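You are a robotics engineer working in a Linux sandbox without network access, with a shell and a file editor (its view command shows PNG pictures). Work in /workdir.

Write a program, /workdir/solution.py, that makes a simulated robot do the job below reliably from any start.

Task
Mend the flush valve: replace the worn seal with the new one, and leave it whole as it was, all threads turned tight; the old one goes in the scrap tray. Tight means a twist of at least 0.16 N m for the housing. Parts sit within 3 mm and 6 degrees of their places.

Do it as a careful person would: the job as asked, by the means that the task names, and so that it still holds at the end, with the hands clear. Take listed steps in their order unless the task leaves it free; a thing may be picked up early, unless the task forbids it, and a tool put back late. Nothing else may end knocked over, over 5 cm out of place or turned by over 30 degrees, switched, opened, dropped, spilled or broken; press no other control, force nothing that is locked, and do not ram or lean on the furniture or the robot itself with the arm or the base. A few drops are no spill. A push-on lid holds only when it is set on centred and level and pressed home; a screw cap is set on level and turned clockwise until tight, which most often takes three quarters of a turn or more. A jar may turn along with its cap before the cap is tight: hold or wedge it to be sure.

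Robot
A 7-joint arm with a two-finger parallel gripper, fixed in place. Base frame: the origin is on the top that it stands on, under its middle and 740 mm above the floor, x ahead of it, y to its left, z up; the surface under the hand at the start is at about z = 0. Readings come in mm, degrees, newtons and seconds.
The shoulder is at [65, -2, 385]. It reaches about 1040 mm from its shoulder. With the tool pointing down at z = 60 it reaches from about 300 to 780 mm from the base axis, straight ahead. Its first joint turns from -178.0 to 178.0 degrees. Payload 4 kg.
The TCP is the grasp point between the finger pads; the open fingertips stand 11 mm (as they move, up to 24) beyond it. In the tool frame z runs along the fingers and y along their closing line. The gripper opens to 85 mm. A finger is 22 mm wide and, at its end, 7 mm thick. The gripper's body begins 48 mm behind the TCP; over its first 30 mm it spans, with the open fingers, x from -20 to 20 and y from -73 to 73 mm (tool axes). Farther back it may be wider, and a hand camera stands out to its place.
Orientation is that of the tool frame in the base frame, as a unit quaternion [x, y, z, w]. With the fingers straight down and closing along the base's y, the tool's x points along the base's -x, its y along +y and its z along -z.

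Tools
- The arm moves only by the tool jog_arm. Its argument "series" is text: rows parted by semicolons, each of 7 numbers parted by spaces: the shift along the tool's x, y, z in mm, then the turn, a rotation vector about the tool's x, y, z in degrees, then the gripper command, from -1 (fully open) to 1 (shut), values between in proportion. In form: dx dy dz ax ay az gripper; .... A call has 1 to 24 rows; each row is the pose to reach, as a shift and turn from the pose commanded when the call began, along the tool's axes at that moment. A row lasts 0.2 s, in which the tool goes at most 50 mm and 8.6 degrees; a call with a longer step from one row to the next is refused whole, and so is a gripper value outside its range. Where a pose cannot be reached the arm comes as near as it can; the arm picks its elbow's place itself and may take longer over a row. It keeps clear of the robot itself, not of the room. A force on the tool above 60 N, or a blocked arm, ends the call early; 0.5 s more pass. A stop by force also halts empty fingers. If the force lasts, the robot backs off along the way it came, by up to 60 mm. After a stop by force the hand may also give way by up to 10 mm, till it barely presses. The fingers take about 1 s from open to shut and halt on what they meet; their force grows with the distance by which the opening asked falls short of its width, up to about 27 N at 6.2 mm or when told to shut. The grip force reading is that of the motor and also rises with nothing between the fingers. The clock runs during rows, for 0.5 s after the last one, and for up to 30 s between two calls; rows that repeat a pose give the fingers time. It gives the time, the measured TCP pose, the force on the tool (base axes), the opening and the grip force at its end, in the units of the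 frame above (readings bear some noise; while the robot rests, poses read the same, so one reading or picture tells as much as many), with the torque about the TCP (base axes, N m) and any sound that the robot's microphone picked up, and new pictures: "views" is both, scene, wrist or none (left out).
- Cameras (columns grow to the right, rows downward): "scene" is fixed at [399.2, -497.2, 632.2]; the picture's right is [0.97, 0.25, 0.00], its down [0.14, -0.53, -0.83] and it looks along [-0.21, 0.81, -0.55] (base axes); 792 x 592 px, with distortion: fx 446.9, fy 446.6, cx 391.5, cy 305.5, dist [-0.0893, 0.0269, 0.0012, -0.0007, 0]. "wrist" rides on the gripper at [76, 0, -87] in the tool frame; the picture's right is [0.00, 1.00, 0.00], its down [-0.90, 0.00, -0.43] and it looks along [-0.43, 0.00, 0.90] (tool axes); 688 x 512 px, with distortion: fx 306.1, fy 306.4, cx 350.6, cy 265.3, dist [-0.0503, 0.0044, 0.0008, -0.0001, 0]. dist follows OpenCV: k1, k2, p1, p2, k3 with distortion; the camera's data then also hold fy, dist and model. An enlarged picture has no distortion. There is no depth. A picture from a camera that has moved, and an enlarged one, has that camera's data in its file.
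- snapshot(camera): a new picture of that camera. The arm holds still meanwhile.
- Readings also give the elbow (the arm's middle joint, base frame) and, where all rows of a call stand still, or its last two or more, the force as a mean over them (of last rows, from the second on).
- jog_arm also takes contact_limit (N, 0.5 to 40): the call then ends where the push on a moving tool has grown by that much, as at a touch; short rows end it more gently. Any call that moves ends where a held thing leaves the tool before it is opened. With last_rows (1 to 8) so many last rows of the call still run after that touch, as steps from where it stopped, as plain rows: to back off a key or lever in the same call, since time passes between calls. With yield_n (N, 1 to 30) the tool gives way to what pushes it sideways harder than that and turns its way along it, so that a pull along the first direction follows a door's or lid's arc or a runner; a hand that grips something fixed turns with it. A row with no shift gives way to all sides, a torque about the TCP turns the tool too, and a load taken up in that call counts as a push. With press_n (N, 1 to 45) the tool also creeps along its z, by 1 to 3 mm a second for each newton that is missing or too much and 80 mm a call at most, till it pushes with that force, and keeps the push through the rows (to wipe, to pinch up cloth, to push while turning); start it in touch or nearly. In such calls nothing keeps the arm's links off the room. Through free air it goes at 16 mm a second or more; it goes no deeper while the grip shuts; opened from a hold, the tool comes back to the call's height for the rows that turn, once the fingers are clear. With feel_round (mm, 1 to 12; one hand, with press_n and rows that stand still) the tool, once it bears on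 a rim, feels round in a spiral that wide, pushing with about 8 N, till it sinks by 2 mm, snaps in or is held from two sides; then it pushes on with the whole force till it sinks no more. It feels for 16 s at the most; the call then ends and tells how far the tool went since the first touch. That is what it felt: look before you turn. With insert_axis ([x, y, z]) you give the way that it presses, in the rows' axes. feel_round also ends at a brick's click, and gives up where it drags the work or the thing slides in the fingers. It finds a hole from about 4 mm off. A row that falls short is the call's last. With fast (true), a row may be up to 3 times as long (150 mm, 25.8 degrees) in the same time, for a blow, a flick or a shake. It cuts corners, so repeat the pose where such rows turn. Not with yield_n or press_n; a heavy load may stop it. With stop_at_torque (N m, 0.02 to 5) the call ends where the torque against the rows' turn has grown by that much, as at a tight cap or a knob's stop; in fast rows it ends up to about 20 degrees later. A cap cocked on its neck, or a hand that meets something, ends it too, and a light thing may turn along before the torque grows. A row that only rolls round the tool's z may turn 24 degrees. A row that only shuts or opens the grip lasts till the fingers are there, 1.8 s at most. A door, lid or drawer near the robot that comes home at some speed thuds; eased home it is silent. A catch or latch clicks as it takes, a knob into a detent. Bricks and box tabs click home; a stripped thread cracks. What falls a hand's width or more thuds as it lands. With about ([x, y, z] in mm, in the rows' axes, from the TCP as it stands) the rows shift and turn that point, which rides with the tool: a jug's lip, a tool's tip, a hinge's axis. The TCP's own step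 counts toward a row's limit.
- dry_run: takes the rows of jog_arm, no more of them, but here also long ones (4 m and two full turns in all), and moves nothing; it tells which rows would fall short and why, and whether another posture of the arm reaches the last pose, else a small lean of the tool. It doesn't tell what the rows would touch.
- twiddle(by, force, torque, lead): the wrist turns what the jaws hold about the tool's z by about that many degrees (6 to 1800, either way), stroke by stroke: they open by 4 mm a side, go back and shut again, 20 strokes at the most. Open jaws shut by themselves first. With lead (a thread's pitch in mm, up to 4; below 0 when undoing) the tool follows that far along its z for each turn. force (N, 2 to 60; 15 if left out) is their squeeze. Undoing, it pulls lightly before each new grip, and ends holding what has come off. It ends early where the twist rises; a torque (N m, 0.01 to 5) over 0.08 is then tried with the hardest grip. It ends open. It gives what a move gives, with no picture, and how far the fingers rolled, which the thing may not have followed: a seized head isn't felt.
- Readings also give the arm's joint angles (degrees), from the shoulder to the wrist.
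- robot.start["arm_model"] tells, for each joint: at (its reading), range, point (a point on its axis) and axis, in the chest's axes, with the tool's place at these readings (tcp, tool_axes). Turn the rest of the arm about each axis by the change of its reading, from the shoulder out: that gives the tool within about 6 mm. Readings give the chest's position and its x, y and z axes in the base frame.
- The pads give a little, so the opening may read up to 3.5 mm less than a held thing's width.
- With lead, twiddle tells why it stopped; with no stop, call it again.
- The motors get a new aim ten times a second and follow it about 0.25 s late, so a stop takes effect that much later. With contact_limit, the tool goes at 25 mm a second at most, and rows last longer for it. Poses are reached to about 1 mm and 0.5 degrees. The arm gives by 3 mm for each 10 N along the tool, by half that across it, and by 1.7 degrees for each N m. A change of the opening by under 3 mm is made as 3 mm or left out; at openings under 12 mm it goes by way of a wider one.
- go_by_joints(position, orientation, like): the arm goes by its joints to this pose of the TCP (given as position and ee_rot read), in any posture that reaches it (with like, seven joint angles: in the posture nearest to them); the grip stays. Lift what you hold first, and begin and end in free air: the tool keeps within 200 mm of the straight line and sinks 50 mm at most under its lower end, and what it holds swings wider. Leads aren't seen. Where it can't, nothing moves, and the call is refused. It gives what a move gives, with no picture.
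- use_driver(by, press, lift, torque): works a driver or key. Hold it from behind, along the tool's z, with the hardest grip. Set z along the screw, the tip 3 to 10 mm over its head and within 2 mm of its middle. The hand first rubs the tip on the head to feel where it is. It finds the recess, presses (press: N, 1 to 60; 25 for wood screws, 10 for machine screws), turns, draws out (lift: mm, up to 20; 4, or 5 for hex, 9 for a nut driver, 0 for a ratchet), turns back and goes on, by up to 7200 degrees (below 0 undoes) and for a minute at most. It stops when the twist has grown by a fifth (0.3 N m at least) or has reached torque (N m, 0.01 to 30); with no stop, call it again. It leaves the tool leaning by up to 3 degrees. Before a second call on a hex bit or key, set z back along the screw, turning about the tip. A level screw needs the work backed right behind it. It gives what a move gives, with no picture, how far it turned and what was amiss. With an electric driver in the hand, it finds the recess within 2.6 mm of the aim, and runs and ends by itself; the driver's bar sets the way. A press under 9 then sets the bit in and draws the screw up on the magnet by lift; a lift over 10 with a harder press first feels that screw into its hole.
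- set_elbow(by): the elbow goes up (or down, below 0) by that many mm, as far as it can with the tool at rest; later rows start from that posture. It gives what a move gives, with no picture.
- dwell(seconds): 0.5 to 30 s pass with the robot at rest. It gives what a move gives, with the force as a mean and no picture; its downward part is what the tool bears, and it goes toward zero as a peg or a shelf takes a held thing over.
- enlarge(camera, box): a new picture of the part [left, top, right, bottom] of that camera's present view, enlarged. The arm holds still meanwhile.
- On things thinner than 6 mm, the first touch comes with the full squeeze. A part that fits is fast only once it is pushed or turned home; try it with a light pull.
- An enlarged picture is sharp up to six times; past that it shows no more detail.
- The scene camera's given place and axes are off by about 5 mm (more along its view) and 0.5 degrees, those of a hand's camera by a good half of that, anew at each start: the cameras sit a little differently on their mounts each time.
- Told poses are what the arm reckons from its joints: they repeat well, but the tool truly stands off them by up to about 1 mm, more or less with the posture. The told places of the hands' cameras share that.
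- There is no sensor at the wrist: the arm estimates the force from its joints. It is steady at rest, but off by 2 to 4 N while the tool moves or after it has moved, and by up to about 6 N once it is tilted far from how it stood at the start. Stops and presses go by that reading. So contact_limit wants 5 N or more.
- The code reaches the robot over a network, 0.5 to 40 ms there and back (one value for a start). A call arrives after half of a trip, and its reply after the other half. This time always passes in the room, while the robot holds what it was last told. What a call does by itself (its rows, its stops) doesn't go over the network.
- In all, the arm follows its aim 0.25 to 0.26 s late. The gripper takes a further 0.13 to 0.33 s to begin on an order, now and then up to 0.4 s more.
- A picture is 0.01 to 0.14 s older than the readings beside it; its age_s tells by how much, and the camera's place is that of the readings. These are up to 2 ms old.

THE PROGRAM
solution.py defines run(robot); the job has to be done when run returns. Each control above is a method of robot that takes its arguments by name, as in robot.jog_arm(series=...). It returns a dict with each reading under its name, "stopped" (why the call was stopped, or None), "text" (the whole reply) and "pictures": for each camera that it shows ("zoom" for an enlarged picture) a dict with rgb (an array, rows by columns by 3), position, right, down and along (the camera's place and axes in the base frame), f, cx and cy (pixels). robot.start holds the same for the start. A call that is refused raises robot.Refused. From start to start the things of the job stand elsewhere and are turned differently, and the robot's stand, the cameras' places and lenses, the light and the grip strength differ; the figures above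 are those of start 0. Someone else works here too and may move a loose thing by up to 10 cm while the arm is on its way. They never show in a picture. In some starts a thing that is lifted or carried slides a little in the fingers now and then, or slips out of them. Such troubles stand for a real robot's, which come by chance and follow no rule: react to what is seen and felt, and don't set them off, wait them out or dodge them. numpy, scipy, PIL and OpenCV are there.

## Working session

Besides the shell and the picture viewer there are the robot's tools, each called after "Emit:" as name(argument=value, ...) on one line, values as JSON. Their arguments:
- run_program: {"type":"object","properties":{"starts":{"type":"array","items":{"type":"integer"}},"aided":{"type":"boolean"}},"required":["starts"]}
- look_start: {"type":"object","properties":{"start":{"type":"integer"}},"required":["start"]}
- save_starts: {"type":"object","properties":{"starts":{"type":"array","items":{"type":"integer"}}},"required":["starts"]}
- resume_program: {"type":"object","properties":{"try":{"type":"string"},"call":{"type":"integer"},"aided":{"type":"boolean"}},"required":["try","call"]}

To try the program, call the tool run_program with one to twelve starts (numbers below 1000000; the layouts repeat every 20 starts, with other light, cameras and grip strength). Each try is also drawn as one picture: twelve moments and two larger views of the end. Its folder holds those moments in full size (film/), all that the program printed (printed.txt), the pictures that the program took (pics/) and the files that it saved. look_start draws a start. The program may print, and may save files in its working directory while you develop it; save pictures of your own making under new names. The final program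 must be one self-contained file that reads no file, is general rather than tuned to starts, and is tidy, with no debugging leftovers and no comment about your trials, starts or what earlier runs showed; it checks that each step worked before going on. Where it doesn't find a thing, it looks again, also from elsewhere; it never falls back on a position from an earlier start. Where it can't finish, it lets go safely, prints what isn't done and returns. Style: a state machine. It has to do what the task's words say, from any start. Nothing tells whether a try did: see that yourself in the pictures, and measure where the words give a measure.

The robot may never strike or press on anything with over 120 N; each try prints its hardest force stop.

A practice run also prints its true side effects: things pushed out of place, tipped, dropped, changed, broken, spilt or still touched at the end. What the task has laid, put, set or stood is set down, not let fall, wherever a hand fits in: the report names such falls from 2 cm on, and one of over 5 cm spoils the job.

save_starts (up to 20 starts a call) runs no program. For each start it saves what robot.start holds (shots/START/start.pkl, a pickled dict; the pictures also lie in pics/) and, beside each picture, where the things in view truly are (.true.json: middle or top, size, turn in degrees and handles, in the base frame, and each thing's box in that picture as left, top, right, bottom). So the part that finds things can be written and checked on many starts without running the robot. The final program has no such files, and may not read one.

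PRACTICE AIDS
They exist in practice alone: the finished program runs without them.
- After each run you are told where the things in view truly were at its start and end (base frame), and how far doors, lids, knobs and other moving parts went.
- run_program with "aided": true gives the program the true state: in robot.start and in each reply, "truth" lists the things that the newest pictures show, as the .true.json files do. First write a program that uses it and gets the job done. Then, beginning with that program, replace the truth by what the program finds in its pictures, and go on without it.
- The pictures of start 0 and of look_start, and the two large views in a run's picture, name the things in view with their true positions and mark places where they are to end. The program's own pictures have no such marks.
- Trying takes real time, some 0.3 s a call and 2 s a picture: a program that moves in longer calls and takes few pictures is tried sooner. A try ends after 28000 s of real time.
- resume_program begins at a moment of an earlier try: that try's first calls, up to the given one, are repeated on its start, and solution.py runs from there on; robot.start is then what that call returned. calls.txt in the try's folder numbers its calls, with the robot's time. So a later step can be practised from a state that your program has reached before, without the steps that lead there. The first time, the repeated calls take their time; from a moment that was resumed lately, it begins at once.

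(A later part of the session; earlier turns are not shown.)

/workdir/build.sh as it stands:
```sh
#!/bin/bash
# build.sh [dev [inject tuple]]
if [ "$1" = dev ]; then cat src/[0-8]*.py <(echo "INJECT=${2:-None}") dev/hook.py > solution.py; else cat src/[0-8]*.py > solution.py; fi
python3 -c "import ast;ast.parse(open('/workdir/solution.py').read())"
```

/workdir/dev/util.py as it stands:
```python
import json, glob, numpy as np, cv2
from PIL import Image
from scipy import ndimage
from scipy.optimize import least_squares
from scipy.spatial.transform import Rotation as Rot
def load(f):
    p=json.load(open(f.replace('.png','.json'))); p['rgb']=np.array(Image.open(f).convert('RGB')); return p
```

```bash
cd /workdir && cat src/30_arm.py dev/hook.py dev/lib.py
```

```text
# ---------------------------------------------------------------- the arm

class Trouble(Exception):
    """Something didn't go as planned."""


class Slip(Trouble):
    """The part has left the fingers."""


def azimuth(point):
    return np.degrees(np.arctan2(point[1], point[0]))


def wrapped(angle):
    return (angle + 180.0) % 360.0 - 180.0


def about_z(angle):
    return Rot.from_euler("z", angle, degrees=True)


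def pointing_down(point, twist=0.0, lean=None):
    """The tool over a point. Untwisted, its camera is on the far side; a lean tips it outward."""
    if lean is None:
        away = np.hypot(point[0], point[1])
        lean = (away - np.clip(away, *DOWN_REACH)) / 4.5
    return (about_z(azimuth(point)) * Rot.from_euler("y", -lean, degrees=True)
            * about_z(twist) * FLIP)


class Arm:
    """Moves the tool in the base frame, always starting from its measured pose."""

    def __init__(self, robot):
        self.robot = robot
        self.reply = robot.start
        self.opening = FULL_OPENING

    @property
    def position(self):
        return np.array(self.reply["position"], float)

    @property
    def rotation(self):
        return Rot.from_quat(self.reply["ee_rot"])

    @property
    def width(self):
        return self.reply["grip_width"]

    def series(self, poses):
        origin, back = self.position, self.rotation.inv()
        grip = np.clip(1 - 2 * self.opening / FULL_OPENING, -1, 1)
        rows = [(*back.apply(p - origin), *(back * r).as_rotvec(degrees=True), grip) for p, r in poses]
        return ";".join(" ".join(f"{value:.3f}" for value in row) for row in rows)

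    def jog(self, poses, **options):
        """Runs rows; tells whether they all ran to their end."""
        self.reply = self.robot.jog_arm(series=self.series(poses), **options)
        if "left the tool" in (self.reply["stopped"] or ""):
            raise Slip("the part slipped out of the fingers")
        return not self.reply["stopped"] and "out of reach" not in self.reply["text"]

    def line(self, position, rotation, step):
        """The poses along a straight line. The tool rolls the way that its last joint allows."""
        start, held = self.position, self.rotation
        swing = turn_between(held.apply(UP), rotation.apply(UP))
        roll = ((swing * held).inv() * rotation).as_rotvec(degrees=True)[2]
        if abs(roll) > 45:
            last_joint = self.reply["joint angles"][6] - wrapped(azimuth(position) - azimuth(start))
            roll = last_joint - wrapped(last_joint - roll)
        swing = swing.as_rotvec(degrees=True)
        rows = int(max(np.linalg.norm(position - start) / step, (np.linalg.norm(swing) + abs(roll)) / 8.0)) + 1
        return [(start + s * (position - start), Rot.from_rotvec(s * swing, degrees=True) * held * about_z(s * roll))
                for s in np.arange(1, rows + 1) / rows]

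    def run_line(self, position, rotation, step, **options):
        """Goes along a straight line; tells whether it got there."""
        rotation = self.rotation if rotation is None else rotation
        while True:
            poses = self.line(position, rotation, step)
            if not self.jog(poses[:20], **options):
                return False
            if len(poses) <= 20:
                return True

    def move(self, position, rotation=None, step=FREE_STEP):
        """Goes through free air."""
        if not self.run_line(position, rotation, step):
            raise Trouble("the arm didn't get where it was sent")

    def feel_to(self, position, rotation=None, limit=TOUCH):
        """Goes slowly toward a position; tells whether it met something on the way."""
        return not self.run_line(position, rotation, 5.0, contact_limit=limit)

    def settle(self, position, rotation):
        """Goes to a pose nearby and corrects it until its reading is close."""
        for _ in range(4):
            turned = np.degrees((rotation * self.rotation.inv()).magnitude())
            if np.linalg.norm(position - self.position) < 0.4 and turned < 0.3:
                return
            self.move(position, rotation, CARRY_STEP)

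    def feel_round(self, radius):
        """Presses lightly and feels round for the hole."""
        self.jog([(self.position, self.rotation)] * 2, press_n=8, feel_round=radius)

    def open_to(self, opening):
        if opening != self.opening:
            self.opening = opening
            self.jog([(self.position, self.rotation)])

    def reaches(self, position, rotation):
        """Whether the arm can come down to a pose from above."""
        poses = self.line(position + 80 * UP, rotation, 100.0)[::-3][::-1] + [(position, rotation)]
        return "short" not in self.robot.dry_run(series=self.series(poses))["text"]

    def rolled_to(self, angle):
        """The upright tool with its last joint at about this angle."""
        upright = turn_between(self.rotation.apply(UP), -UP) * self.rotation
        return about_z(angle - self.reply["joint angles"][6]) * upright

    def raise_elbow(self):
        """Takes the plain posture, with the elbow over the line from the shoulder to the hand."""
        if abs(self.reply["joint angles"][2]) > 25:
            plain = [azimuth(self.position), 15, 0, 90, 0, 70, 0]
            with suppress(self.robot.Refused):
                self.reply = self.robot.go_by_joints(
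                    position=self.reply["position"], orientation=self.reply["ee_rot"], like=plain)

    def twiddle(self, **options):
        """Turns what the jaws hold, stroke by stroke; gives the angle."""
        self.reply = self.robot.twiddle(**options)
        self.opening = self.width
        return abs(self.reply["fingers rolled"])


# ---- dev hook
import builtins, pickle, traceback, time as _time
LOG=open('log.txt','w')
def log(*a): builtins.print(*a,file=LOG,flush=True)
def print(*a): builtins.print(' '.join(map(str,a))[:70]); log('PRINT',*a)
np.set_printoptions(precision=1,suppress=True,floatmode='fixed')
class Spy:
    def __init__(s,r):
        s.r=r; s.start=r.start; s.Refused=r.Refused; s.T={}; s.n=0; s.z=-1; s.upd(r.start)
    def upd(s,x):
        for t in x.get('truth',[]) or []: s.T[t['name']]=t
    def __getattr__(s,name):
        def call(**kw):
            x=getattr(s.r,name)(**kw); s.n+=1; s.upd(x); s.z+=name=='enlarge'
            if name=='twiddle': log('   twiddle',s.n,kw.get('by'),x.get('fingers rolled'),x['stopped'],x['position'],x['grip_width'])
            elif name=='jog_arm' and (x['stopped'] or 'out of reach' in x['text']): log('   !',s.n,x['time'],x['position'],(x['stopped'] or x['text'][:200])[:(150 if 'press_n' in kw else 48)],x['grip_width'])
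            elif name=='go_by_joints': log('   by joints',x['joint angles'],x['stopped'])
            elif name=='dry_run' and 'short' in x['text']: log('   dry',x['text'][17:100])
            if 'sound' in x: log('   SOUND',s.n,x['sound'])
            return x
        return call
def truth(part):
    t=SPY.T.get(part.name if part is not TRAY else 'scrap')
    if not t: return None
    return np.array(t.get('centre') or t.get('top'),float),t.get('tilt'),t.get('yaw')
_fit=fit
def fit(view,part,guess,*a,**k):
    pose,found=_fit(view,part,guess,*a,**k); t=truth(part)
    c=pose.point(part.height/2)
    log('   fit',SPY.n,part.name,c,'moved',c-guess.point(part.height/2),'tilt %.1f az %.0f found %.2f ov %.2f'%(pose.tilt,azimuth(pose.axis),found,overlap(view,part,pose,view.hidden)),*(('err',c-t[0],t[1:]) if t else ()))
    FITS.append(dict(n=SPY.n,z=SPY.z,part=part.name,guess=vars(guess),pose=vars(pose),args=a,mount=JOB.eyes.mounts['wrist'],tint=view.tint,P=JOB.arm.position,Q=JOB.arm.rotation.as_quat(),w=JOB.arm.width,truth=t,state=STATE[0]))
    return pose,found
FITS=[]; STATE=['']
def _wrap(name):
    f=getattr(Job,name)
    def g(self):
        a=self.arm; STATE[0]=name
        log('[%s]'%name,SPY.n,'t=%s'%a.reply['time'],self.steps[0][0].name if self.steps else '',a.position,'w',a.width,'j7',a.reply['joint angles'][6])
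        r=f(self)
        if name=='calibrate': log('   mount',np.array2string(self.eyes.mounts['wrist'],precision=2),'valve',self.bench.valve)
        if name=='survey':
            log('   found',{p.name:q.foot for p,q in self.bench.poses.items() if p in (TRAY,NEW_SEAL)},truth(TRAY),truth(NEW_SEAL))
            pickle.dump(dict(bare=self.bench.bare,valve=self.bench.valve,poses={p.name:q.foot for p,q in self.bench.poses.items()}),open('bench.pkl','wb'))
        return r
    setattr(Job,name,g)
for _s in State:
    if _s is not State.DONE: _wrap(_s.name.lower())

# fault injection: (step index, share of the way) drawn from the start's readings
DROP=None
_travel=Job.travel
def travel(self,position,rotation):
    global DROP
    if DROP and self.held and len(STEPS)-len(self.steps)==DROP[0] and not self.detour:
        a=self.arm; share=DROP[1]; DROP=None
        h=self.rise_for(position,rotation); h=max(h,position[2]); P0=a.position
        d1=np.linalg.norm((position-P0)[:2]); d2=h-position[2]; s=share*(d1+d2)
        if s>d1: a.move(at(position,h),rotation,CARRY_STEP); L=a.line(position,rotation,CARRY_STEP); k=int((s-d1)/d2*len(L))
        else: L=a.line(at(position,h),rotation,CARRY_STEP); k=int(s/d1*len(L))
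        L=L[:k+1][-20:] if k<20 else L[:20]
        rows=a.series(L).split(';'); a.opening=min(a.width+14,85); op=a.series(L).split(';')
        k=max(len(rows)-3,0); a.reply=self.robot.jog_arm(series=';'.join(rows[:k]+op[k:]+op[-1:]*3))
        log('   DROPPED',self.part.name,a.position); builtins.print('DROPPED',self.part.name,a.position)
        raise Slip('injected')
    return _travel(self,position,rotation)
Job.travel=travel
def run(robot):
    global DROP,SPY,JOB,STEPS
    if INJECT:
        g=np.random.default_rng(int(robot.start['pictures']['wrist']['rgb'].sum())+INJECT[0]); DROP=(g.choice(INJECT[1]),g.uniform(*INJECT[2]))
        if len(INJECT)>3:
            STEPS=STEPS[:DROP[0]+1]
    SPY=Spy(robot); JOB=Job(SPY); t0=_time.process_time()
    try:
        JOB.run()
        if JOB.steps: robot.dwell(seconds=6)
    except Exception: log(traceback.format_exc()); raise
    finally: pickle.dump(FITS,open('fits.pkl','wb')); log('cpu',_time.process_time()-t0)
import sys, pickle, json, glob, os
sys.path.insert(0,'/workdir/dev')
from util import load
from PIL import Image
for f in sorted(glob.glob('/workdir/src/[0-8]*.py')): exec(compile(open(f).read(),f,'exec'))
def shot(i):
    s=pickle.load(open(f'/workdir/shots/{i}/start.pkl','rb')); d={}
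    for c in ('scene','wrist'):
        for t in json.load(open(f'/workdir/shots/{i}/pics/000_{c}.true.json'))['things']: d[t['name']]=t
    return s,d
def grid(ims,cols,out,scale=1):
    ims=[cv2.resize(i,None,fx=scale,fy=scale,interpolation=cv2.INTER_AREA) for i in ims]
    h=max(i.shape[0] for i in ims); w=max(i.shape[1] for i in ims)
    W=np.zeros((h*((len(ims)+cols-1)//cols),w*cols,3),np.uint8)
    for k,i in enumerate(ims): W[k//cols*h:k//cols*h+i.shape[0],k%cols*w:k%cols*w+i.shape[1]]=i
    Image.fromarray(W).save(out)
PAL=dict(wood=(120,80,40),yellow=(255,255,0),red=(255,0,0),orange=(255,140,0),green=(0,255,0),pale=(220,220,255))
def classes(v):
    im=np.zeros_like(v.rgb)
    for n in ('wood','pale','orange','yellow','red','green'): im[v.signal(n)>0]=PAL[n]
    return im
import re
def toolpose(p):
    """tool pose from a wrist picture's told camera"""
    A=np.column_stack([p['right'],p['down'],p['along']]); c,s=0.9026,0.4305
    B=np.column_stack([[0,1,0],[-c,0,-s],[-s,0,c]])
    R=Rot.from_matrix(A@B.T); return np.array(p['position'])-R.apply([76,0,-87]),R
def entries(d):
    pics=sorted(glob.glob(d+'/pics/*_wrist.png'))[1:]
    L=[l for l in open(d+'/log.txt' if os.path.exists(d+'/log.txt') else d+'/printed.txt') if re.match(r'\[(overview|cal|look|gripped|lifted|over|down|left)\]',l)]
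    out=[]
    for f,l in zip(pics,L):
        m=re.search(r'gf=\S+ (.*) c=(\[.*?\]) tilt=(\d+)',l)
        out.append(dict(f=f,tag=l[1:l.index(']')],w=float(re.search(r' w=(\S+)',l)[1]),name=m and m[1],c=m and np.array(eval(m[2])),tilt=m and int(m[3])))
    return out
def wview(f,w,tint,mount=np.zeros(6)):
    p=load(f); v=View(p,tint,mount); P,R=toolpose(p); v.hidden=v.fill(P+R.apply(h) for h in hand_hulls(w)); v.P,v.R=P,R; return v
PARTS={p.name:p for p in (SLEEVE,HOUSING,PISTON,NEW_SEAL,WORN_SEAL)}
def overlay(v,part=None,pose=None,k=1,crop=False):
    im=cv2.resize(v.rgb,None,fx=k,fy=k,interpolation=cv2.INTER_CUBIC)
    cs,_=cv2.findContours(cv2.resize(v.hidden.astype(np.uint8),None,fx=k,fy=k,interpolation=cv2.INTER_NEAREST),cv2.RETR_LIST,cv2.CHAIN_APPROX_NONE); cv2.drawContours(im,cs,-1,(255,0,255),1)
    if pose is not None:
        q=v.project(pose.place(contour(v,part,pose)[0]))
        for x in (q+.5)*k-.5: cv2.circle(im,(int(round(x[0])),int(round(x[1]))),1,(0,255,255),-1)
        if crop:
            c=(q.min(0)+q.max(0))/2*k; h=(q.max(0)-q.min(0)).max()*k*.6
            im=cv2.resize(cv2.getRectSubPix(im,(int(2*h),int(2*h)),tuple(map(float,c))),(crop,crop),interpolation=cv2.INTER_AREA)
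    return im
def fits(d):
    out=[]
    Z=sorted(glob.glob(d+'/pics/*_zoom.png'),key=lambda f:int(os.path.basename(f).split('_')[0])); FF=pickle.load(open(d+'/fits.pkl','rb')); ns=sorted({F['n'] for F in FF})
    for F in FF:
        k=F.get('z',ns.index(F['n']))
        if k>=len(Z): continue
        F['f']=Z[k]; F['part']=PARTS[F['part']]; F['guess']=Pose(**F['guess']); F['pose']=Pose(**F['pose']); out.append(F)
    return out
def fview(F):
    v=View(load(F['f']),F['tint'],F['mount']); R=Rot.from_quat(F['Q']); v.hidden=v.fill(F['P']+R.apply(h) for h in hand_hulls(F['w'])); return v
np.set_printoptions(precision=1,suppress=True,floatmode='fixed',linewidth=200)
```

```bash
cd /workdir && cat src/40_job.py
```

```text
# ---------------------------------------------------------------- the job

class Goal(Enum):
    BENCH = "on the bench"
    SCRAP = "in the scrap tray"
    VALVE = "on the valve"


class State(Enum):
    FIND_VALVE = auto()
    CALIBRATE = auto()
    SURVEY = auto()
    APPROACH = auto()
    GRASP = auto()
    UNSCREW = auto()
    LIFT = auto()
    CARRY = auto()
    SET_DOWN = auto()
    INSERT = auto()
    TIGHTEN = auto()
    RELEASE = auto()
    VERIFY = auto()
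    NEXT_STEP = auto()
    RECOVER = auto()
    SEARCH = auto()
    GIVE_UP = auto()
    WITHDRAW = auto()
    DONE = auto()


STEPS = ((SLEEVE, Goal.BENCH), (HOUSING, Goal.BENCH), (PISTON, Goal.BENCH), (WORN_SEAL, Goal.SCRAP),
         (NEW_SEAL, Goal.VALVE), (PISTON, Goal.VALVE), (HOUSING, Goal.VALVE), (SLEEVE, Goal.VALVE))

# Where trouble in a state leads, if not to RECOVER.
AFTER_TROUBLE = {State.FIND_VALVE: State.GIVE_UP, State.CALIBRATE: State.GIVE_UP, State.SURVEY: State.GIVE_UP,
                 State.GIVE_UP: State.WITHDRAW, State.WITHDRAW: State.DONE}


class Job:
    """The state machine. Each state has a method of its name, which gives the next state."""

    def __init__(self, robot):
        self.robot = robot
        self.arm = Arm(robot)
        self.eyes = Eyes(robot, self.arm)
        self.bench = Bench()
        self.steps = list(STEPS)    # those still to do, the present one first
        self.tries = 0              # fresh starts within the present step
        self.held = None            # pose of the part in the hand, in the tool frame
        self.slack = 0.0            # how much higher than that it may be
        self.target = np.zeros(3)   # the place under its middle that it is to rest on
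        self.fallen = False         # whether it may be lying, or upside down
        self.detour = False         # whether it has to be put on the bench and taken anew
        self.avoided = []           # places on the bench that turned out to be taken

    def run(self):
        state = State.FIND_VALVE
        while state is not State.DONE:
            try:
                state = getattr(self, state.name.lower())()
            except (Trouble, self.robot.Refused) as trouble:
                print(f"{state.name.lower()}: {trouble}")
                if isinstance(trouble, Slip):
                    self.let_go(Pose(at(self.arm.position, 0.0)))
                state = AFTER_TROUBLE.get(state, State.RECOVER)

    @property
    def part(self):
        return self.steps[0][0]

    @property
    def goal(self):
        return Goal.BENCH if self.detour else self.steps[0][1]

    @property
    def gape(self):
        """The opening with which the fingers go round the part."""
        if self.detour:
            return min(2 * self.part.radius + 24, FULL_OPENING)
        return self.part.width + (11 if self.part in SEALS else 24)

    def again(self, state):
        """Counts a fresh start, and gives up after too many."""
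        self.tries += 1
        return state if self.tries <= MOST_TRIES else State.GIVE_UP

    def in_hand(self):
        return self.held.moved(self.arm.position, self.arm.rotation)

    def hold(self, pose):
        back = self.arm.rotation.inv()
        self.held = pose.moved(-back.apply(self.arm.position), back)

    def let_go(self, pose):
        self.bench.poses[self.part] = pose
        self.held, self.slack = None, 0.0

    # ------------------------------------------------------------ moving

    def discs(self, position, rotation, width):
        """The underside of the hand and of what it holds."""
        discs = hand_discs(position, rotation, width)
        if self.held is None:
            return discs
        return np.vstack([discs, part_discs(self.part, self.held.moved(position, rotation), -1)])

    def rise_for(self, position, rotation):
        """Goes up until the way across to a pose is clear; gives the height that this takes."""
        arm = self.arm
        height = HEAD_ROOM + max(p[2] - self.bench.headroom(self.discs(p, r, arm.width))
                                 for p, r in arm.line(position, rotation, 10.0))
        if self.held is None and np.linalg.norm((position - arm.position)[:2]) > 30:
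            height = max(height, PISTON.height + LOOK)
        if height > arm.position[2] + 2:
            arm.move(at(arm.position, height), step=CARRY_STEP if self.held else FREE_STEP)
        return height

    def travel(self, position, rotation):
        """Goes up as far as needed, across, and down."""
        step = CARRY_STEP if self.held else FREE_STEP
        height = self.rise_for(position, rotation)
        if height > position[2] + 2:
            self.arm.move(at(position, height), rotation, step)
        self.arm.move(position, rotation, step)

    def awkwardness(self, position, rotation):
        """How crowded the hand is in a pose, and how far a lean takes the wrist from where it does well."""
        cost = self.bench.crowding(self.discs(position, rotation, self.gape), self.part)
        if rotation.apply(UP)[2] > -0.9:
            wrist = position - rotation.apply(305 * UP)
            away = np.hypot(*wrist[:2])
            cost += 2 * abs(away - np.clip(away, 350, 620)) + 400 * (self.bench.lookup(self.bench.to_edge, wrist) < 30)
        return cost

    def handiest(self, options):
        """Of (position, rotation, cost) options, the least awkward pose that is in reach."""
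        for position, rotation, _ in sorted(options, key=lambda o: o[2] + self.awkwardness(o[0], o[1])):
            if self.arm.reaches(position, rotation):
                return position, rotation
        raise Trouble(f"the {self.part.name} or its place is out of reach")

    def goal_place(self):
        bench = self.bench
        if self.goal is Goal.VALVE:
            return at(bench.valve, self.part.seat)
        if self.goal is Goal.SCRAP:
            return at(bench.poses[TRAY].foot, TRAY_FLOOR)
        return at(bench.free_spot(self.part, self.avoided), 0.0)

    def top_grips(self, grip):
        """Ways to take a standing part, favouring those that let it be put down unturned."""
        end = self.goal_place() + self.part.grip * UP
        rotations = {twist: pointing_down(grip, twist) for twist in range(-135, 136, 15)}
        return [(grip, rotation, abs(twist) + self.awkwardness(end, rotation))
                for twist, rotation in rotations.items()]

    def side_grips(self, pose):
        """Ways to take a fallen part. Only a tool that leans over its top can stand it up in one go."""
        part, options = self.part, []
        point = pose.point(part.side_grip if pose.tilt < 120 else min(part.side_grip, 15))
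        leans = {45: 0, 30: 30, 0: 600, -25: 700} if pose.tilt < 120 else {48: 0, 35: 100}
        for angle in [azimuth(pose.axis)] if pose.tilt < 165 else range(0, 360, 30):
            for lean, roll, twist in product(leans, (0, -15, 15), (0, 180)):
                rotation = about_z(angle) * Rot.from_euler("zyx", [twist, lean, roll], degrees=True) * FLIP
                along = rotation.apply(UP)
                back = max((27 + abs(roll) / 2 - point[2]) / -along[2], 0.0)
                options.append((point - back * along, rotation, leans[lean] + 10 * abs(roll)))
        return options

    def tool_for(self, place, rotation):
        """The tool's pose, near this rotation, that rests the held part on a place, upright if it can."""
        bend = np.degrees(np.arccos(np.clip(-self.held.axis[2], -1, 1)))
        tilt = 0.0 if bend < MOST_LEAN + 6 else bend - MOST_LEAN if self.part in SEALS else self.part.falls[0]
        to_tool = turn_between(self.held.axis, -UP).as_rotvec()
        up = Rot.from_rotvec(to_tool * tilt / max(bend, 1e-6)).apply(self.held.axis)
        if self.goal is not Goal.SCRAP:
            rotation = turn_between(rotation.apply(up), UP) * rotation
        pose = resting(self.part, place, rotation.apply(self.held.axis))
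        return pose.foot - rotation.apply(self.held.foot), rotation

    def placings(self):
        """Ways to put the held part down. One that is laid on its side is to be easy to stand up."""
        options = []
        for turn in range(-180, 180, 15):
            near = (pointing_down(self.target, turn) if self.goal is Goal.SCRAP
                    else about_z(turn) * self.arm.rotation)
            position, rotation = self.tool_for(self.target, near)
            pose, cost = self.held.moved(position, rotation), abs(turn) / (1 + 3 * self.detour)
            if pose.tilt > 80:
                cost += min(c + self.awkwardness(p, r) for p, r, c in self.side_grips(pose)[:2])
            options.append((position, rotation, cost))
        return options

    # ------------------------------------------------------------ looking

    def vantages(self, xy):
        """Takes the hand from one high viewpoint round a place to the next, and gives the pictures."""
        arm = self.arm
        for outward, sideways in ((60, 0), (-90, 0), (0, -170), (0, 170), (230, 0)):
            spot = xy[:2] + about_z(azimuth(xy)).apply([outward, sideways, 0])[:2]
            position = at(unit(spot) * np.clip(np.linalg.norm(spot), 360, 720), 430)
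            arm.move(at(arm.position, max(arm.position[2], TALL + 60)))
            arm.move(position, pointing_down(position, lean=20 if outward > 0 else 0))
            if self.held is None:
                arm.raise_elbow()
            yield self.eyes.look(over_bench=self.bench.valve is None)

    def spot_valve(self, views):
        """The place at which the pictures best show the sleeve on the housing, or None."""
        def score(pose):
            housing = Pose(at(pose.foot, HOUSING.seat))
            return sum(overlap(view, SLEEVE, pose, view.hidden) * (1 + overlap(view, HOUSING, housing, view.hidden))
                       for view in views)

        places = places_round(np.zeros(2), WORK_RANGE[1], SLEEVE.seat)
        poses = [pose for view in views for pose in search(view, SLEEVE, places, UP, view.hidden)]
        best = max(poses, key=score, default=None)
        return best.foot[:2] if best and score(best) > LEAST_OVERLAP else None

    def spot(self, view, part, xy, reach, fallen=False):
        """The poses, likeliest first, in which a picture shows a part on the bench near a place."""
        bench = self.bench
        places = places_round(xy, reach)
        places = places[np.linalg.norm(places[:, :2] - bench.valve, axis=1) > 25]
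        if bench.to_edge.any():
            places = places[(bench.lookup(bench.to_edge, places) > 0) & (bench.lookup(bench.to_tall, places) > 0)]
        axes = [UP]
        for tilt in part.falls if fallen else ():
            axes += [heading(angle, tilt) for angle in range(0, 360, 15 if tilt < 180 else 360)]
        ignored = bench.covered(view, part)
        scored = [(overlap(view, part, pose, ignored), pose)
                  for axis in axes for pose in search(view, part, places, axis, ignored)]
        return [pose for score, pose in sorted(scored, key=lambda s: -s[0]) if score > LEAST_OVERLAP]

    def locate(self, view, part, xy, reach, fallen=False):
        """Notes where a picture shows a part; tells whether it does."""
        poses = self.spot(view, part, xy, reach, fallen)
        if poses:
            self.bench.poses[part] = poses[0]
        return bool(poses)

    def anything_moved(self, view):
        """Looks anew for each loose thing whose place the picture shows empty; tells whether it found one."""
        moved = False
        for part, pose in list(self.bench.poses.items()):
            if part is not self.part and part is not WORN_SEAL and not self.bench.on_valve(pose):
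                seen = silhouette(view, part.profile, pose) & ~self.bench.covered(view, part)
                if seen.sum() > 200 and (view.signal("wood")[seen] > 0).mean() > 0.4:
                    self.locate(view, part, pose.foot, 200, fallen=self.fallen)
                    moved |= np.linalg.norm(self.bench.poses[part].foot - pose.foot) > 15
        return moved

    def check_grip(self):
        """Measures how the part sits in the fingers."""
        part = self.part
        if self.arm.width < 10:
            raise Slip(f"the {part.name} isn't in the fingers")
        if part is not WORN_SEAL and not self.slack:
            pose = self.eyes.measure(part, [self.in_hand()], (1.5, 2.5, 2.5, 0.05 * (part in SEALS)), 0.55)
            if pose:
                self.hold(pose)
            elif not self.detour:
                raise Trouble(f"the {part.name} has shifted in the fingers")

    # ------------------------------------------------------------ states: getting to know the bench

    def find_valve(self):
        first = self.eyes.first
        guess = self.spot_valve(list(first.values()))
        guesses = [500 * heading(angle)[:2] for angle in (0, 50, -50, 90)]
        for xy in guesses if guess is None else [guess] + guesses:
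            view = next(self.vantages(xy))
            self.bench.valve = self.spot_valve([view])
            if self.bench.valve is not None:
                self.bench.add(first["scene"])
                self.bench.add(view)
                return State.CALIBRATE
        raise Trouble("the valve is nowhere to be seen")

    def calibrate(self):
        """Measures the sleeve from several sides, which gives both the camera's mount and the valve's axis."""
        bench, sightings = self.bench, []
        top = SLEEVE.seat + SLEEVE.height
        for twist, height in ((0, 130), (-110, LOOK), (0, LOOK), (110, LOOK)):
            self.arm.move(at(bench.valve, top + height), pointing_down(bench.valve, twist))
            view = self.eyes.look()
            bench.add(view)
            for guess in search(view, SLEEVE, places_round(bench.valve, 40, SLEEVE.seat), UP, view.hidden)[:1]:
                view = self.eyes.close_up(SLEEVE, [guess])
                pose, found = fit(view, SLEEVE, guess, (5.0, 6.0, 0.3, 0.0))
                if found > 0.6:
                    sightings.append((view, pose.point(SLEEVE.height)))
                    bench.valve = pose.foot[:2]
        if len(sightings) < 3:
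            raise Trouble("the sleeve can't be measured")
        bench.valve = self.eyes.calibrate(sightings, top)
        bench.poses = {part: bench.seated(part) for part in (SLEEVE, HOUSING, PISTON, WORN_SEAL)}
        return State.SURVEY

    def survey(self):
        bench = self.bench
        for view in self.vantages(bench.valve):
            bench.add(view)
            for part in (TRAY, NEW_SEAL):
                if part not in bench.poses:
                    self.locate(view, part, bench.valve, 550)
            if TRAY in bench.poses and NEW_SEAL in bench.poses:
                bench.add(self.eyes.look("scene"))
                bench.survey()
                return State.APPROACH
        raise Trouble("the new seal or the scrap tray is nowhere to be seen")

    # ------------------------------------------------------------ states: taking a part

    def approach(self):
        """Goes over the part and measures it from there. It may already be where it is to go."""
        arm, bench, part = self.arm, self.bench, self.part
        self.detour = False
        known = bench.poses[part]
        middle = known.point(part.height / 2)
        top = bench.valve_top() if bench.on_valve(known) else part.height + 20 * self.fallen
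        arm.open_to(FULL_OPENING)
        _, rotation = self.handiest(self.top_grips(at(middle, top - part.height + part.grip)))
        self.travel(at(middle, top + LOOK), rotation)
        if bench.on_valve(known):
            return State.GRASP
        view = self.eyes.look()
        self.anything_moved(view)
        poses = self.spot(view, part, middle, 130, self.fallen)
        if poses and np.linalg.norm((poses[0].point(part.height / 2) - middle)[:2]) > 25:
            bench.poses[part] = poses[0]
            return self.again(State.APPROACH)
        guesses = []
        for pose in poses:
            near = np.linalg.norm((pose.point(part.height / 2) - middle)[:2]) < 45
            if near and len(guesses) < 6 and all(pose.axis @ other.axis < 0.8 for other in guesses):
                guesses.append(pose)
        freedom = (4.0, 5.0, 6.0, 0.0) if self.fallen else (4.0, 0.5, 0.5, 0.0)
        pose = self.eyes.measure(part, guesses, freedom) if guesses else None
        if pose is None:
            raise Trouble(f"the {part.name} isn't where it was")
        bench.poses[part] = pose
        if self.goal is Goal.SCRAP and np.linalg.norm((pose.foot - bench.poses[TRAY].foot)[:2]) < 42:
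            return State.NEXT_STEP
        if self.goal is Goal.BENCH and pose.tilt < 8 and np.linalg.norm(pose.foot - self.target) < 20:
            return State.NEXT_STEP
        return State.GRASP

    def grasp(self):
        arm, bench, part = self.arm, self.bench, self.part
        pose = bench.poses[part]
        on_valve, standing = bench.on_valve(pose), pose.tilt < 45
        if standing:
            grip, rotation = pose.point(part.grip), arm.rotation
            slant = turn_between(rotation.apply(UP), pointing_down(grip).apply(UP) if pose.tilt < 6 else -pose.axis)
            rotation = slant * rotation
            self.detour = not standing or -rotation.apply(UP) @ pose.axis < 0.995 or pose.tilt > 6
        else:
            self.detour = True
            grip, rotation = self.handiest(self.side_grips(pose))
        over = at(grip, part_discs(part, pose, 1)[:, 2].max() + 32)
        if not standing:
            self.travel(over, rotation)
        arm.open_to(self.gape if not standing else part.width + (11 if part in SEALS else 24))
        arm.settle(over, rotation)
        if standing and part in SEALS:
            arm.feel_to(grip - 8 * UP, rotation)
            if abs(arm.position[2] - grip[2] + 1) > 4 + 4 * self.fallen:
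                raise Trouble(f"the fingers didn't come down on the {part.name}'s disc")
            arm.move(at(grip, arm.position[2] + (2.0 if on_valve else 0.8)), rotation)
        elif arm.feel_to(grip, rotation) and arm.position[2] > grip[2] + (4 if standing else 14):
            raise Trouble(f"the fingers met something on their way to the {part.name}")
        if part is HOUSING and on_valve:
            return State.UNSCREW
        arm.open_to(part.squeeze if standing else 0.0)
        return State.LIFT

    def unscrew(self):
        """Loosens the housing, then turns it under a light pull until it lets itself be lifted."""
        arm, valve = self.arm, self.bench.valve
        height = self.bench.poses[HOUSING].foot[2] + HOUSING.grip
        if self.bench.poses[HOUSING].foot[2] < HOUSING.seat + 1.5:
            arm.settle(at(valve, height), arm.rotation)
            height += arm.twiddle(by=-340, force=25, lead=-PITCH) / 360 * PITCH
        for _ in range(4):
            arm.open_to(HOUSING.width + 16)
            arm.settle(at(valve, height), arm.rolled_to(-110))
            arm.open_to(0.0)
            height = arm.position[2]
            arm.jog([(arm.position + 2 * UP, arm.rotation)])
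            for _ in range(8):
                arm.move(arm.position + PITCH / 12 * UP, about_z(30) * arm.rotation)
                height += PITCH / 12
                if arm.position[2] > height + 1.2 and not arm.feel_to(arm.position + 10 * UP, limit=8):
                    self.bench.poses[HOUSING] = Pose(at(valve, arm.position[2] - HOUSING.grip))
                    return State.LIFT
        raise Trouble("the housing doesn't come off")

    def lift(self):
        """Checks the grip by its width, and lifts the part clear."""
        arm, bench, part = self.arm, self.bench, self.part
        if arm.width < 12 or not self.detour and abs(arm.width - part.width) > 5:
            raise Trouble(f"the fingers missed the {part.name}")
        pose = bench.poses.pop(part)
        self.hold(pose)
        self.held.foot[1] -= self.held.point(part.grip if pose.tilt < 45 else part.side_grip)[1]
        rise = HEAD_ROOM + max(bench.valve_top() - pose.foot[2], 0.0) * bench.on_valve(pose)
        arm.move(arm.position + rise * UP, step=CARRY_STEP)
        return State.CARRY

    # ------------------------------------------------------------ states: putting it in its place

    def carry(self):
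        """Takes the part low over its goal, and measures it in the fingers at both ends of the way."""
        bench = self.bench
        self.target = self.goal_place()
        position, rotation = self.handiest(self.placings())
        over = {Goal.VALVE: bench.valve_top(), Goal.SCRAP: TRAY.height + 30, Goal.BENCH: 0.0}[self.goal]
        position = position + (over + HEAD_ROOM - self.target[2]) * UP
        for move in (self.rise_for, self.travel):
            move(position, rotation)
            self.check_grip()
            view = self.eyes.look()
            if self.anything_moved(view):
                return self.again(State.CARRY)
        if self.goal is Goal.SCRAP:
            views = chain([view], self.vantages(self.target))
            if not any(self.locate(view, TRAY, self.target, 250) for view in views):
                raise Trouble("the scrap tray is nowhere to be seen")
            if np.linalg.norm((self.goal_place() - self.in_hand().foot)[:2]) > 20:
                return self.again(State.CARRY)
            self.target = self.goal_place()
        return State.INSERT if self.goal is Goal.VALVE else State.SET_DOWN

    def set_down(self):
        arm = self.arm
        position, rotation = self.tool_for(self.target, arm.rotation)
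        arm.settle(at(position, arm.position[2]), rotation)
        arm.feel_to(position - (10 + self.slack) * UP, rotation)
        if arm.position[2] > position[2] + (10 if self.detour or self.goal is Goal.SCRAP else 3):
            self.avoided.append(self.target)
            return self.again(State.CARRY)
        return State.RELEASE

    def insert(self):
        """Lowers the part onto the valve, feeling round wherever it catches."""
        arm, part = self.arm, self.part
        rest = self.target + THREAD * (part is HOUSING) * UP
        position, rotation = self.tool_for(rest, arm.rotation)
        arm.settle(position + (self.bench.valve_top() + 2.5 - rest[2]) * UP, rotation)
        if part is NEW_SEAL:
            arm.feel_round(2.5)
        else:
            arm.feel_to(position - 4 * UP, rotation)
        for radius in (3, 4):
            if arm.position[2] > position[2] + 2.5:
                arm.move(at(position, arm.position[2] + 2), rotation)
                arm.feel_round(radius)
        if arm.position[2] > position[2] + 2.5:
            raise Trouble(f"the {part.name} doesn't go home")
        return State.TIGHTEN if part is HOUSING else State.RELEASE

    def tighten(self):
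        """Screws the housing down until a second go at the full torque no longer turns it."""
        arm, valve = self.arm, self.bench.valve
        arm.open_to(HOUSING.width + 16)
        self.let_go(self.bench.seated(HOUSING))
        arm.settle(at(valve, HOUSING.seat + THREAD + HOUSING.grip), arm.rolled_to(0))
        turned = 0.0
        for _ in range(4):
            more = arm.twiddle(by=700, force=20, lead=PITCH, torque=TIGHT)
            turned += more
            if "rose" in (arm.reply["stopped"] or "") and more < 25:
                if turned < 0.85 * THREAD / PITCH * 360:
                    raise Trouble("the housing binds before it is down")
                return State.RELEASE
        raise Trouble("the housing doesn't get tight")

    def release(self):
        arm, bench, part = self.arm, self.bench, self.part
        if self.held:
            pose = self.in_hand()
            self.fallen = self.detour
            self.let_go(bench.seated(part) if self.goal is Goal.VALVE
                        else resting(part, at(pose.point(part.height / 2), self.target[2]), pose.axis))
        arm.open_to(self.gape)
        top = bench.valve_top() if self.goal is Goal.VALVE else self.target[2] + part.height
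        arm.move(at(arm.position, max(top + LOOK, arm.position[2] + 30)), step=CARRY_STEP)
        arm.open_to(FULL_OPENING)
        return self.again(State.APPROACH) if self.detour else State.VERIFY

    def verify(self):
        """Looks whether the part is where it was put."""
        bench, part = self.bench, self.part
        put = bench.poses[part]
        if self.goal is Goal.SCRAP:
            right = self.locate(self.eyes.look(), part, self.target, 35)
        else:
            pose = self.eyes.measure(part, [put], (1.5, 3.0, 1.5, 0.0))
            off = np.linalg.norm(pose.point(part.height) - put.point(part.height)) if pose else np.inf
            right = off < (2.5 if self.goal is Goal.VALVE else 8.0) and pose.tilt < 4
        if not right:
            raise Trouble(f"the {part.name} doesn't sit right {self.goal.value}")
        return State.NEXT_STEP

    def next_step(self):
        self.steps.pop(0)
        self.tries, self.fallen = 0, False
        self.target = np.zeros(3)
        return State.APPROACH if self.steps else State.WITHDRAW

    # ------------------------------------------------------------ states: when things go wrong, and the end

    def recover(self):
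        """A part that is still held is put on the bench, to be taken anew. Any other is looked for."""
        arm = self.arm
        if self.again(State.RECOVER) is State.GIVE_UP:
            return State.GIVE_UP
        if self.held:
            if not self.slack:
                self.detour, self.slack = True, 40.0
                self.held.foot[2] += self.slack
            return State.CARRY
        arm.open_to(FULL_OPENING if arm.position[2] > 100 else self.gape)
        arm.move(at(arm.position, max(arm.position[2], SLEEVE.seat + SLEEVE.height + LOOK)), step=CARRY_STEP)
        arm.open_to(FULL_OPENING)
        self.robot.dwell(seconds=4)
        return State.SEARCH

    def search(self):
        """Looks for the part on the valve, then all over the bench."""
        bench, part = self.bench, self.part
        self.detour = False
        last = bench.poses[part].point(part.height / 2)
        guesses = [Pose(at(bench.valve, part.seat + higher)) for higher in (0, 12, 24, 36)]
        self.travel(at(bench.valve, SLEEVE.seat + SLEEVE.height + LOOK), pointing_down(bench.valve))
        if part in SEALS:
            self.travel(at(bench.valve, BASE.height + 2 * LOOK), pointing_down(bench.valve))
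        pose = self.eyes.measure(part, guesses, (3.0, 5.0, 4.0, 0.0))
        if pose and bench.on_valve(pose):
            bench.poses[part], self.fallen = pose, False
            home = np.linalg.norm(pose.point(part.height) - guesses[0].point(part.height)) < 2.5 and pose.tilt < 4
            if home and self.goal is Goal.VALVE and part is not HOUSING:
                bench.poses[part] = guesses[0]
                return State.NEXT_STEP
            return State.APPROACH
        self.fallen = True
        for view in self.vantages(last):
            self.anything_moved(view)
            if self.locate(view, part, last, 550, fallen=True):
                return State.APPROACH
        print(f"The {part.name} is nowhere to be seen.")
        return State.GIVE_UP

    def give_up(self):
        print("Not done:", "; ".join(f"{part.name} {goal.value}" for part, goal in self.steps))
        if self.held:
            self.arm.feel_to(at(self.arm.position, 20.0))
        self.arm.open_to(FULL_OPENING)
        return State.WITHDRAW

    def withdraw(self):
        self.arm.move(at(self.arm.position, max(self.arm.position[2], TALL + 40)))
        return State.DONE


def run(robot):
    Job(robot).run()
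```

```bash
cd /workdir && ./build.sh dev && tail -1 <(head -n $(grep -n '^INJECT' solution.py | cut -d: -f1) solution.py)
```

```text
INJECT=None
```

Emit:
run_program(starts=[21,25,26,29])

```text
start 21: the program ran to its end; ended at 378 s after 279 calls; force stops 0; side effects: none; picture: runs/030_start21/film.png
truly, at the start (base frame, mm): new seal middle [538.0, 28.0, 7.0], turned -84.0 degrees; piston middle [400.0, 105.0, 115.0], turned 0.0 degrees; overflow sleeve middle [400.0, 105.0, 174.0], turned 0.0 degrees; housing middle [400.0, 105.0, 90.0], turned 0.0 degrees; worn seal middle [400.0, 105.0, 49.0], turned 0.0 degrees; scrap top [731.0, 80.0, 4.0], turned 31.0 degrees
truly, at the end (base frame, mm): new seal middle [400.0, 105.0, 49.0], turned -90.0 degrees; piston middle [399.0, 105.0, 115.0], turned 0.0 degrees; overflow sleeve middle [399.0, 104.0, 174.0], turned -1.0 degrees; housing middle [400.0, 105.0, 90.0], turned 100.0 degrees; worn seal middle [736.0, 90.0, 11.0], turned -11.0 degrees; scrap top [732.0, 80.0, 4.0], turned 31.0 degrees; leaflet middle [493.0, 367.0, 133.0], turned -10.0 degrees

start 25: the program ran to its end; ended at 395 s after 274 calls; force stops 0; side effects: none; picture: runs/030_start25/film.png
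truly, at the start (base frame, mm): new seal middle [642.0, -14.0, 7.0], turned -25.0 degrees; piston middle [500.0, 55.0, 115.0], turned 0.0 degrees; overflow sleeve middle [500.0, 55.0, 174.0], turned 0.0 degrees; housing middle [500.0, 55.0, 90.0], turned 0.0 degrees; worn seal middle [500.0, 55.0, 49.0], turned 0.0 degrees; scrap top [839.0, 87.0, 4.0], turned 19.0 degrees
truly, at the end (base frame, mm): new seal middle [500.0, 55.0, 49.0], turned -28.0 degrees; piston middle [499.0, 55.0, 115.0], turned 0.0 degrees; overflow sleeve middle [500.0, 55.0, 174.0], turned 14.0 degrees; housing middle [500.0, 55.0, 90.0], turned 10.0 degrees; worn seal middle [835.0, 83.0, 11.0], turned -1.0 degrees; scrap top [838.0, 87.0, 4.0], turned 19.0 degrees; leaflet middle [740.0, 327.0, 133.0], turned 17.0 degrees

start 26: the program ran to its end; ended at 382 s after 266 calls; force stops 0; side effects: none; picture: runs/030_start26/film.png
truly, at the start (base frame, mm): new seal middle [675.0, -53.0, 7.0], turned 52.0 degrees; piston middle [550.0, 105.0, 115.0], turned 0.0 degrees; overflow sleeve middle [550.0, 105.0, 174.0], turned 0.0 degrees; housing middle [550.0, 105.0, 90.0], turned 0.0 degrees; worn seal middle [550.0, 105.0, 49.0], turned 0.0 degrees; scrap top [805.0, 7.0, 4.0], turned 167.0 degrees; leaflet middle [669.0, 290.0, 133.0], turned -6.0 degrees
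truly, at the end (base frame, mm): new seal middle [550.0, 106.0, 49.0], turned 51.0 degrees; piston middle [550.0, 105.0, 115.0], turned 0.0 degrees; overflow sleeve middle [550.0, 105.0, 174.0], turned -136.0 degrees; housing middle [550.0, 105.0, 90.0], turned -4.0 degrees; worn seal middle [812.0, 4.0, 11.0], turned 4.0 degrees; scrap top [805.0, 7.0, 4.0], turned 167.0 degrees; leaflet middle [669.0, 290.0, 133.0], turned -6.0 degrees; scrap tray middle [805.0, 7.0, 13.0], turned 167.0 degrees

start 29: the program ran to its end; ended at 360 s after 265 calls; force stops 0; side effects: none; picture: runs/030_start29/film.png
truly, at the start (base frame, mm): new seal middle [606.0, 16.0, 7.0], turned -132.0 degrees; piston middle [500.0, 105.0, 115.0], turned 0.0 degrees; overflow sleeve middle [500.0, 105.0, 174.0], turned 0.0 degrees; housing middle [500.0, 105.0, 90.0], turned 0.0 degrees; worn seal middle [500.0, 105.0, 49.0], turned 0.0 degrees; scrap top [785.0, 15.0, 4.0], turned 129.0 degrees
truly, at the end (base frame, mm): new seal middle [500.0, 104.0, 49.0], turned -130.0 degrees; piston middle [500.0, 105.0, 115.0], turned 0.0 degrees; overflow sleeve middle [500.0, 105.0, 174.0], turned 15.0 degrees; housing middle [500.0, 105.0, 90.0], turned 12.0 degrees; worn seal middle [796.0, 11.0, 11.0], turned -11.0 degrees; scrap top [785.0, 15.0, 4.0], turned 129.0 degrees; leaflet middle [688.0, 359.0, 133.0], turned -6.0 degrees; scrap tray middle [785.0, 15.0, 13.0], turned 129.0 degrees
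```

```bash
cd /workdir && for s in 21 25 26 29; do echo == $s; cat runs/030_start$s/printed.txt | head -20; grep -c . runs/030_start$s/log.txt; grep -E "PRINT|!|dry|SOUND|by joints|cpu" runs/030_start$s/log.txt | cut -c1-170; done
```

```text
== 21
122
   by joints [-0.4, 1.5, -18.6, 104.1, 1.5, 54.4, -3.6] None
   by joints [0.3, 1.8, -17.5, 104.1, 1.9, 54.7, -3.8] None
   ! 44 56.3 [299.7, 190.5, 35.4] stopped in row 5: the force on the tool changed  36.7
   ! 98 151.1 [529.4, 159.0, 112.6] stopped in row 5: the force on the tool changed  58.0
   ! 124 173.4 [350.5, -20.6, 121.9] stopped in row 4: the force on the tool changed  22.1
   ! 134 185.8 [399.5, 104.4, 69.3] stopped in row 5: the force on the tool changed  30.0
   ! 148 202.3 [737.3, 90.3, 35.3] stopped in row 16: the force on the tool changed 18.5
   ! 164 216.3 [537.5, 29.2, 27.0] stopped in row 5: the force on the tool changed  30.0
   ! 179 231.1 [400.1, 105.4, 70.2] stopped in row 2: it sank and bears again, or is held from two sides; the commanded pose is now the measured one 18.8
   ! 205 253.1 [399.1, 104.4, 167.4] stopped in row 7: the force on the tool changed  22.1
   ! 235 283.2 [399.0, 105.3, 148.1] stopped in row 11: the force on the tool changed 57.7
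   dry  row 9, 10, 11, 12 (row 9: joint 6, 7 at its end (1 is at the shoulder); short by 4
   dry  row 8, 9, 10, 11 (row 8: joint 6, 7 at its end (1 is at the shoulder); short by 4.
   dry  row 8, 9, 10, 11 (row 8: joint 6, 7 at its end (1 is at the shoulder); short by 4.
   dry  row 9, 10, 11, 12 (row 9: joint 6, 7 at its end (1 is at the shoulder); short by 4
   dry  row 8, 9, 10, 11 (row 8: joint 6, 7 at its end (1 is at the shoulder); short by 5.
   ! 274 373.0 [401.2, 104.3, 185.5] stopped in row 9: the force on the tool changed  37.2
cpu 8.028650464
== 25
119
   by joints [-3.2, 13.6, -14.2, 90.5, 5.1, 56.2, -5.2] None
   by joints [-2.9, 13.4, -12.5, 90.7, 4.4, 56.3, -4.0] None
   ! 43 52.2 [379.5, 100.2, 35.1] stopped in row 5: the force on the tool changed  37.1
   ! 90 135.3 [379.7, -19.9, 111.5] stopped in row 4: the force on the tool changed  58.1
   ! 114 160.8 [419.7, 210.1, 122.4] stopped in row 5: the force on the tool changed  21.4
   ! 127 175.7 [500.2, 54.5, 69.5] stopped in row 5: the force on the tool changed  30.0
   ! 140 190.9 [827.3, 81.6, 37.6] stopped in row 15: the force on the tool changed 16.0
   ! 160 212.6 [725.7, 15.4, 27.5] stopped in row 5: the force on the tool changed  30.4
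   ! 201 266.3 [500.3, 55.4, 168.0] stopped in row 7: the force on the tool changed  21.4
   ! 231 298.4 [499.8, 54.7, 148.5] stopped in row 12: the force on the tool changed 58.1
   dry  row 8, 9, 10, 11 (row 8: joint 6, 7 at its end (1 is at the shoulder); short by 3.
   dry  row 8, 9, 10 (row 8: joint 7 at its end (1 is at the shoulder); short by 2.0 mm an
   ! 269 390.0 [501.1, 54.9, 185.3] stopped in row 9: the force on the tool changed  37.1
cpu 8.054613748
== 26
114
   ! 40 46.8 [428.1, 59.4, 35.5] stopped in row 5: the force on the tool changed  37.3
   ! 88 130.4 [679.6, 70.8, 112.1] stopped in row 5: the force on the tool changed  57.5
   ! 115 157.1 [539.9, -29.3, 121.5] stopped in row 5: the force on the tool changed  21.6
   ! 128 171.8 [550.1, 105.6, 69.2] stopped in row 5: the force on the tool changed  29.7
   ! 142 188.8 [809.6, 5.3, 34.9] stopped in row 16: the force on the tool changed 16.5
   ! 157 204.1 [677.3, -53.0, 27.4] stopped in row 5: the force on the tool changed  29.7
   ! 198 258.5 [551.4, 105.3, 168.5] stopped in row 7: the force on the tool changed  21.9
   ! 228 291.3 [551.2, 105.5, 148.1] stopped in row 11: the force on the tool changed 58.1
   ! 261 377.6 [550.9, 105.0, 184.6] stopped in row 9: the force on the tool changed  36.7
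cpu 8.136645039
== 29
117
   by joints [6.8, 14.4, -9.0, 89.0, 4.3, 56.9, -5.1] None
   ! 43 50.8 [369.7, 111.3, 35.3] stopped in row 4: the force on the tool changed  37.4
   ! 87 130.4 [641.0, 150.6, 111.8] stopped in row 5: the force on the tool changed  58.1
   ! 114 156.7 [419.3, -0.3, 122.4] stopped in row 5: the force on the tool changed  21.8
   ! 127 169.2 [500.4, 105.8, 70.0] stopped in row 5: the force on the tool changed  30.0
   ! 140 183.5 [793.4, 10.5, 35.4] stopped in row 15: the force on the tool changed 16.3
   ! 154 196.2 [606.9, 17.5, 27.8] stopped in row 5: the force on the tool changed  30.3
   ! 169 212.7 [500.8, 105.1, 70.7] stopped in row 2: it sank and bears again, or is held from two sides; the commanded pose is now the measured one 18.9
   ! 195 234.7 [500.6, 105.6, 168.3] stopped in row 7: the force on the tool changed  21.8
   ! 223 264.1 [500.0, 105.4, 148.7] stopped in row 11: the force on the tool changed 57.7
   dry  row 8, 9, 10, 11 (row 8: joint 6, 7 at its end (1 is at the shoulder); short by 3.
   ! 260 355.5 [500.4, 105.6, 184.9] stopped in row 9: the force on the tool changed  37.4
cpu 7.91308093
```

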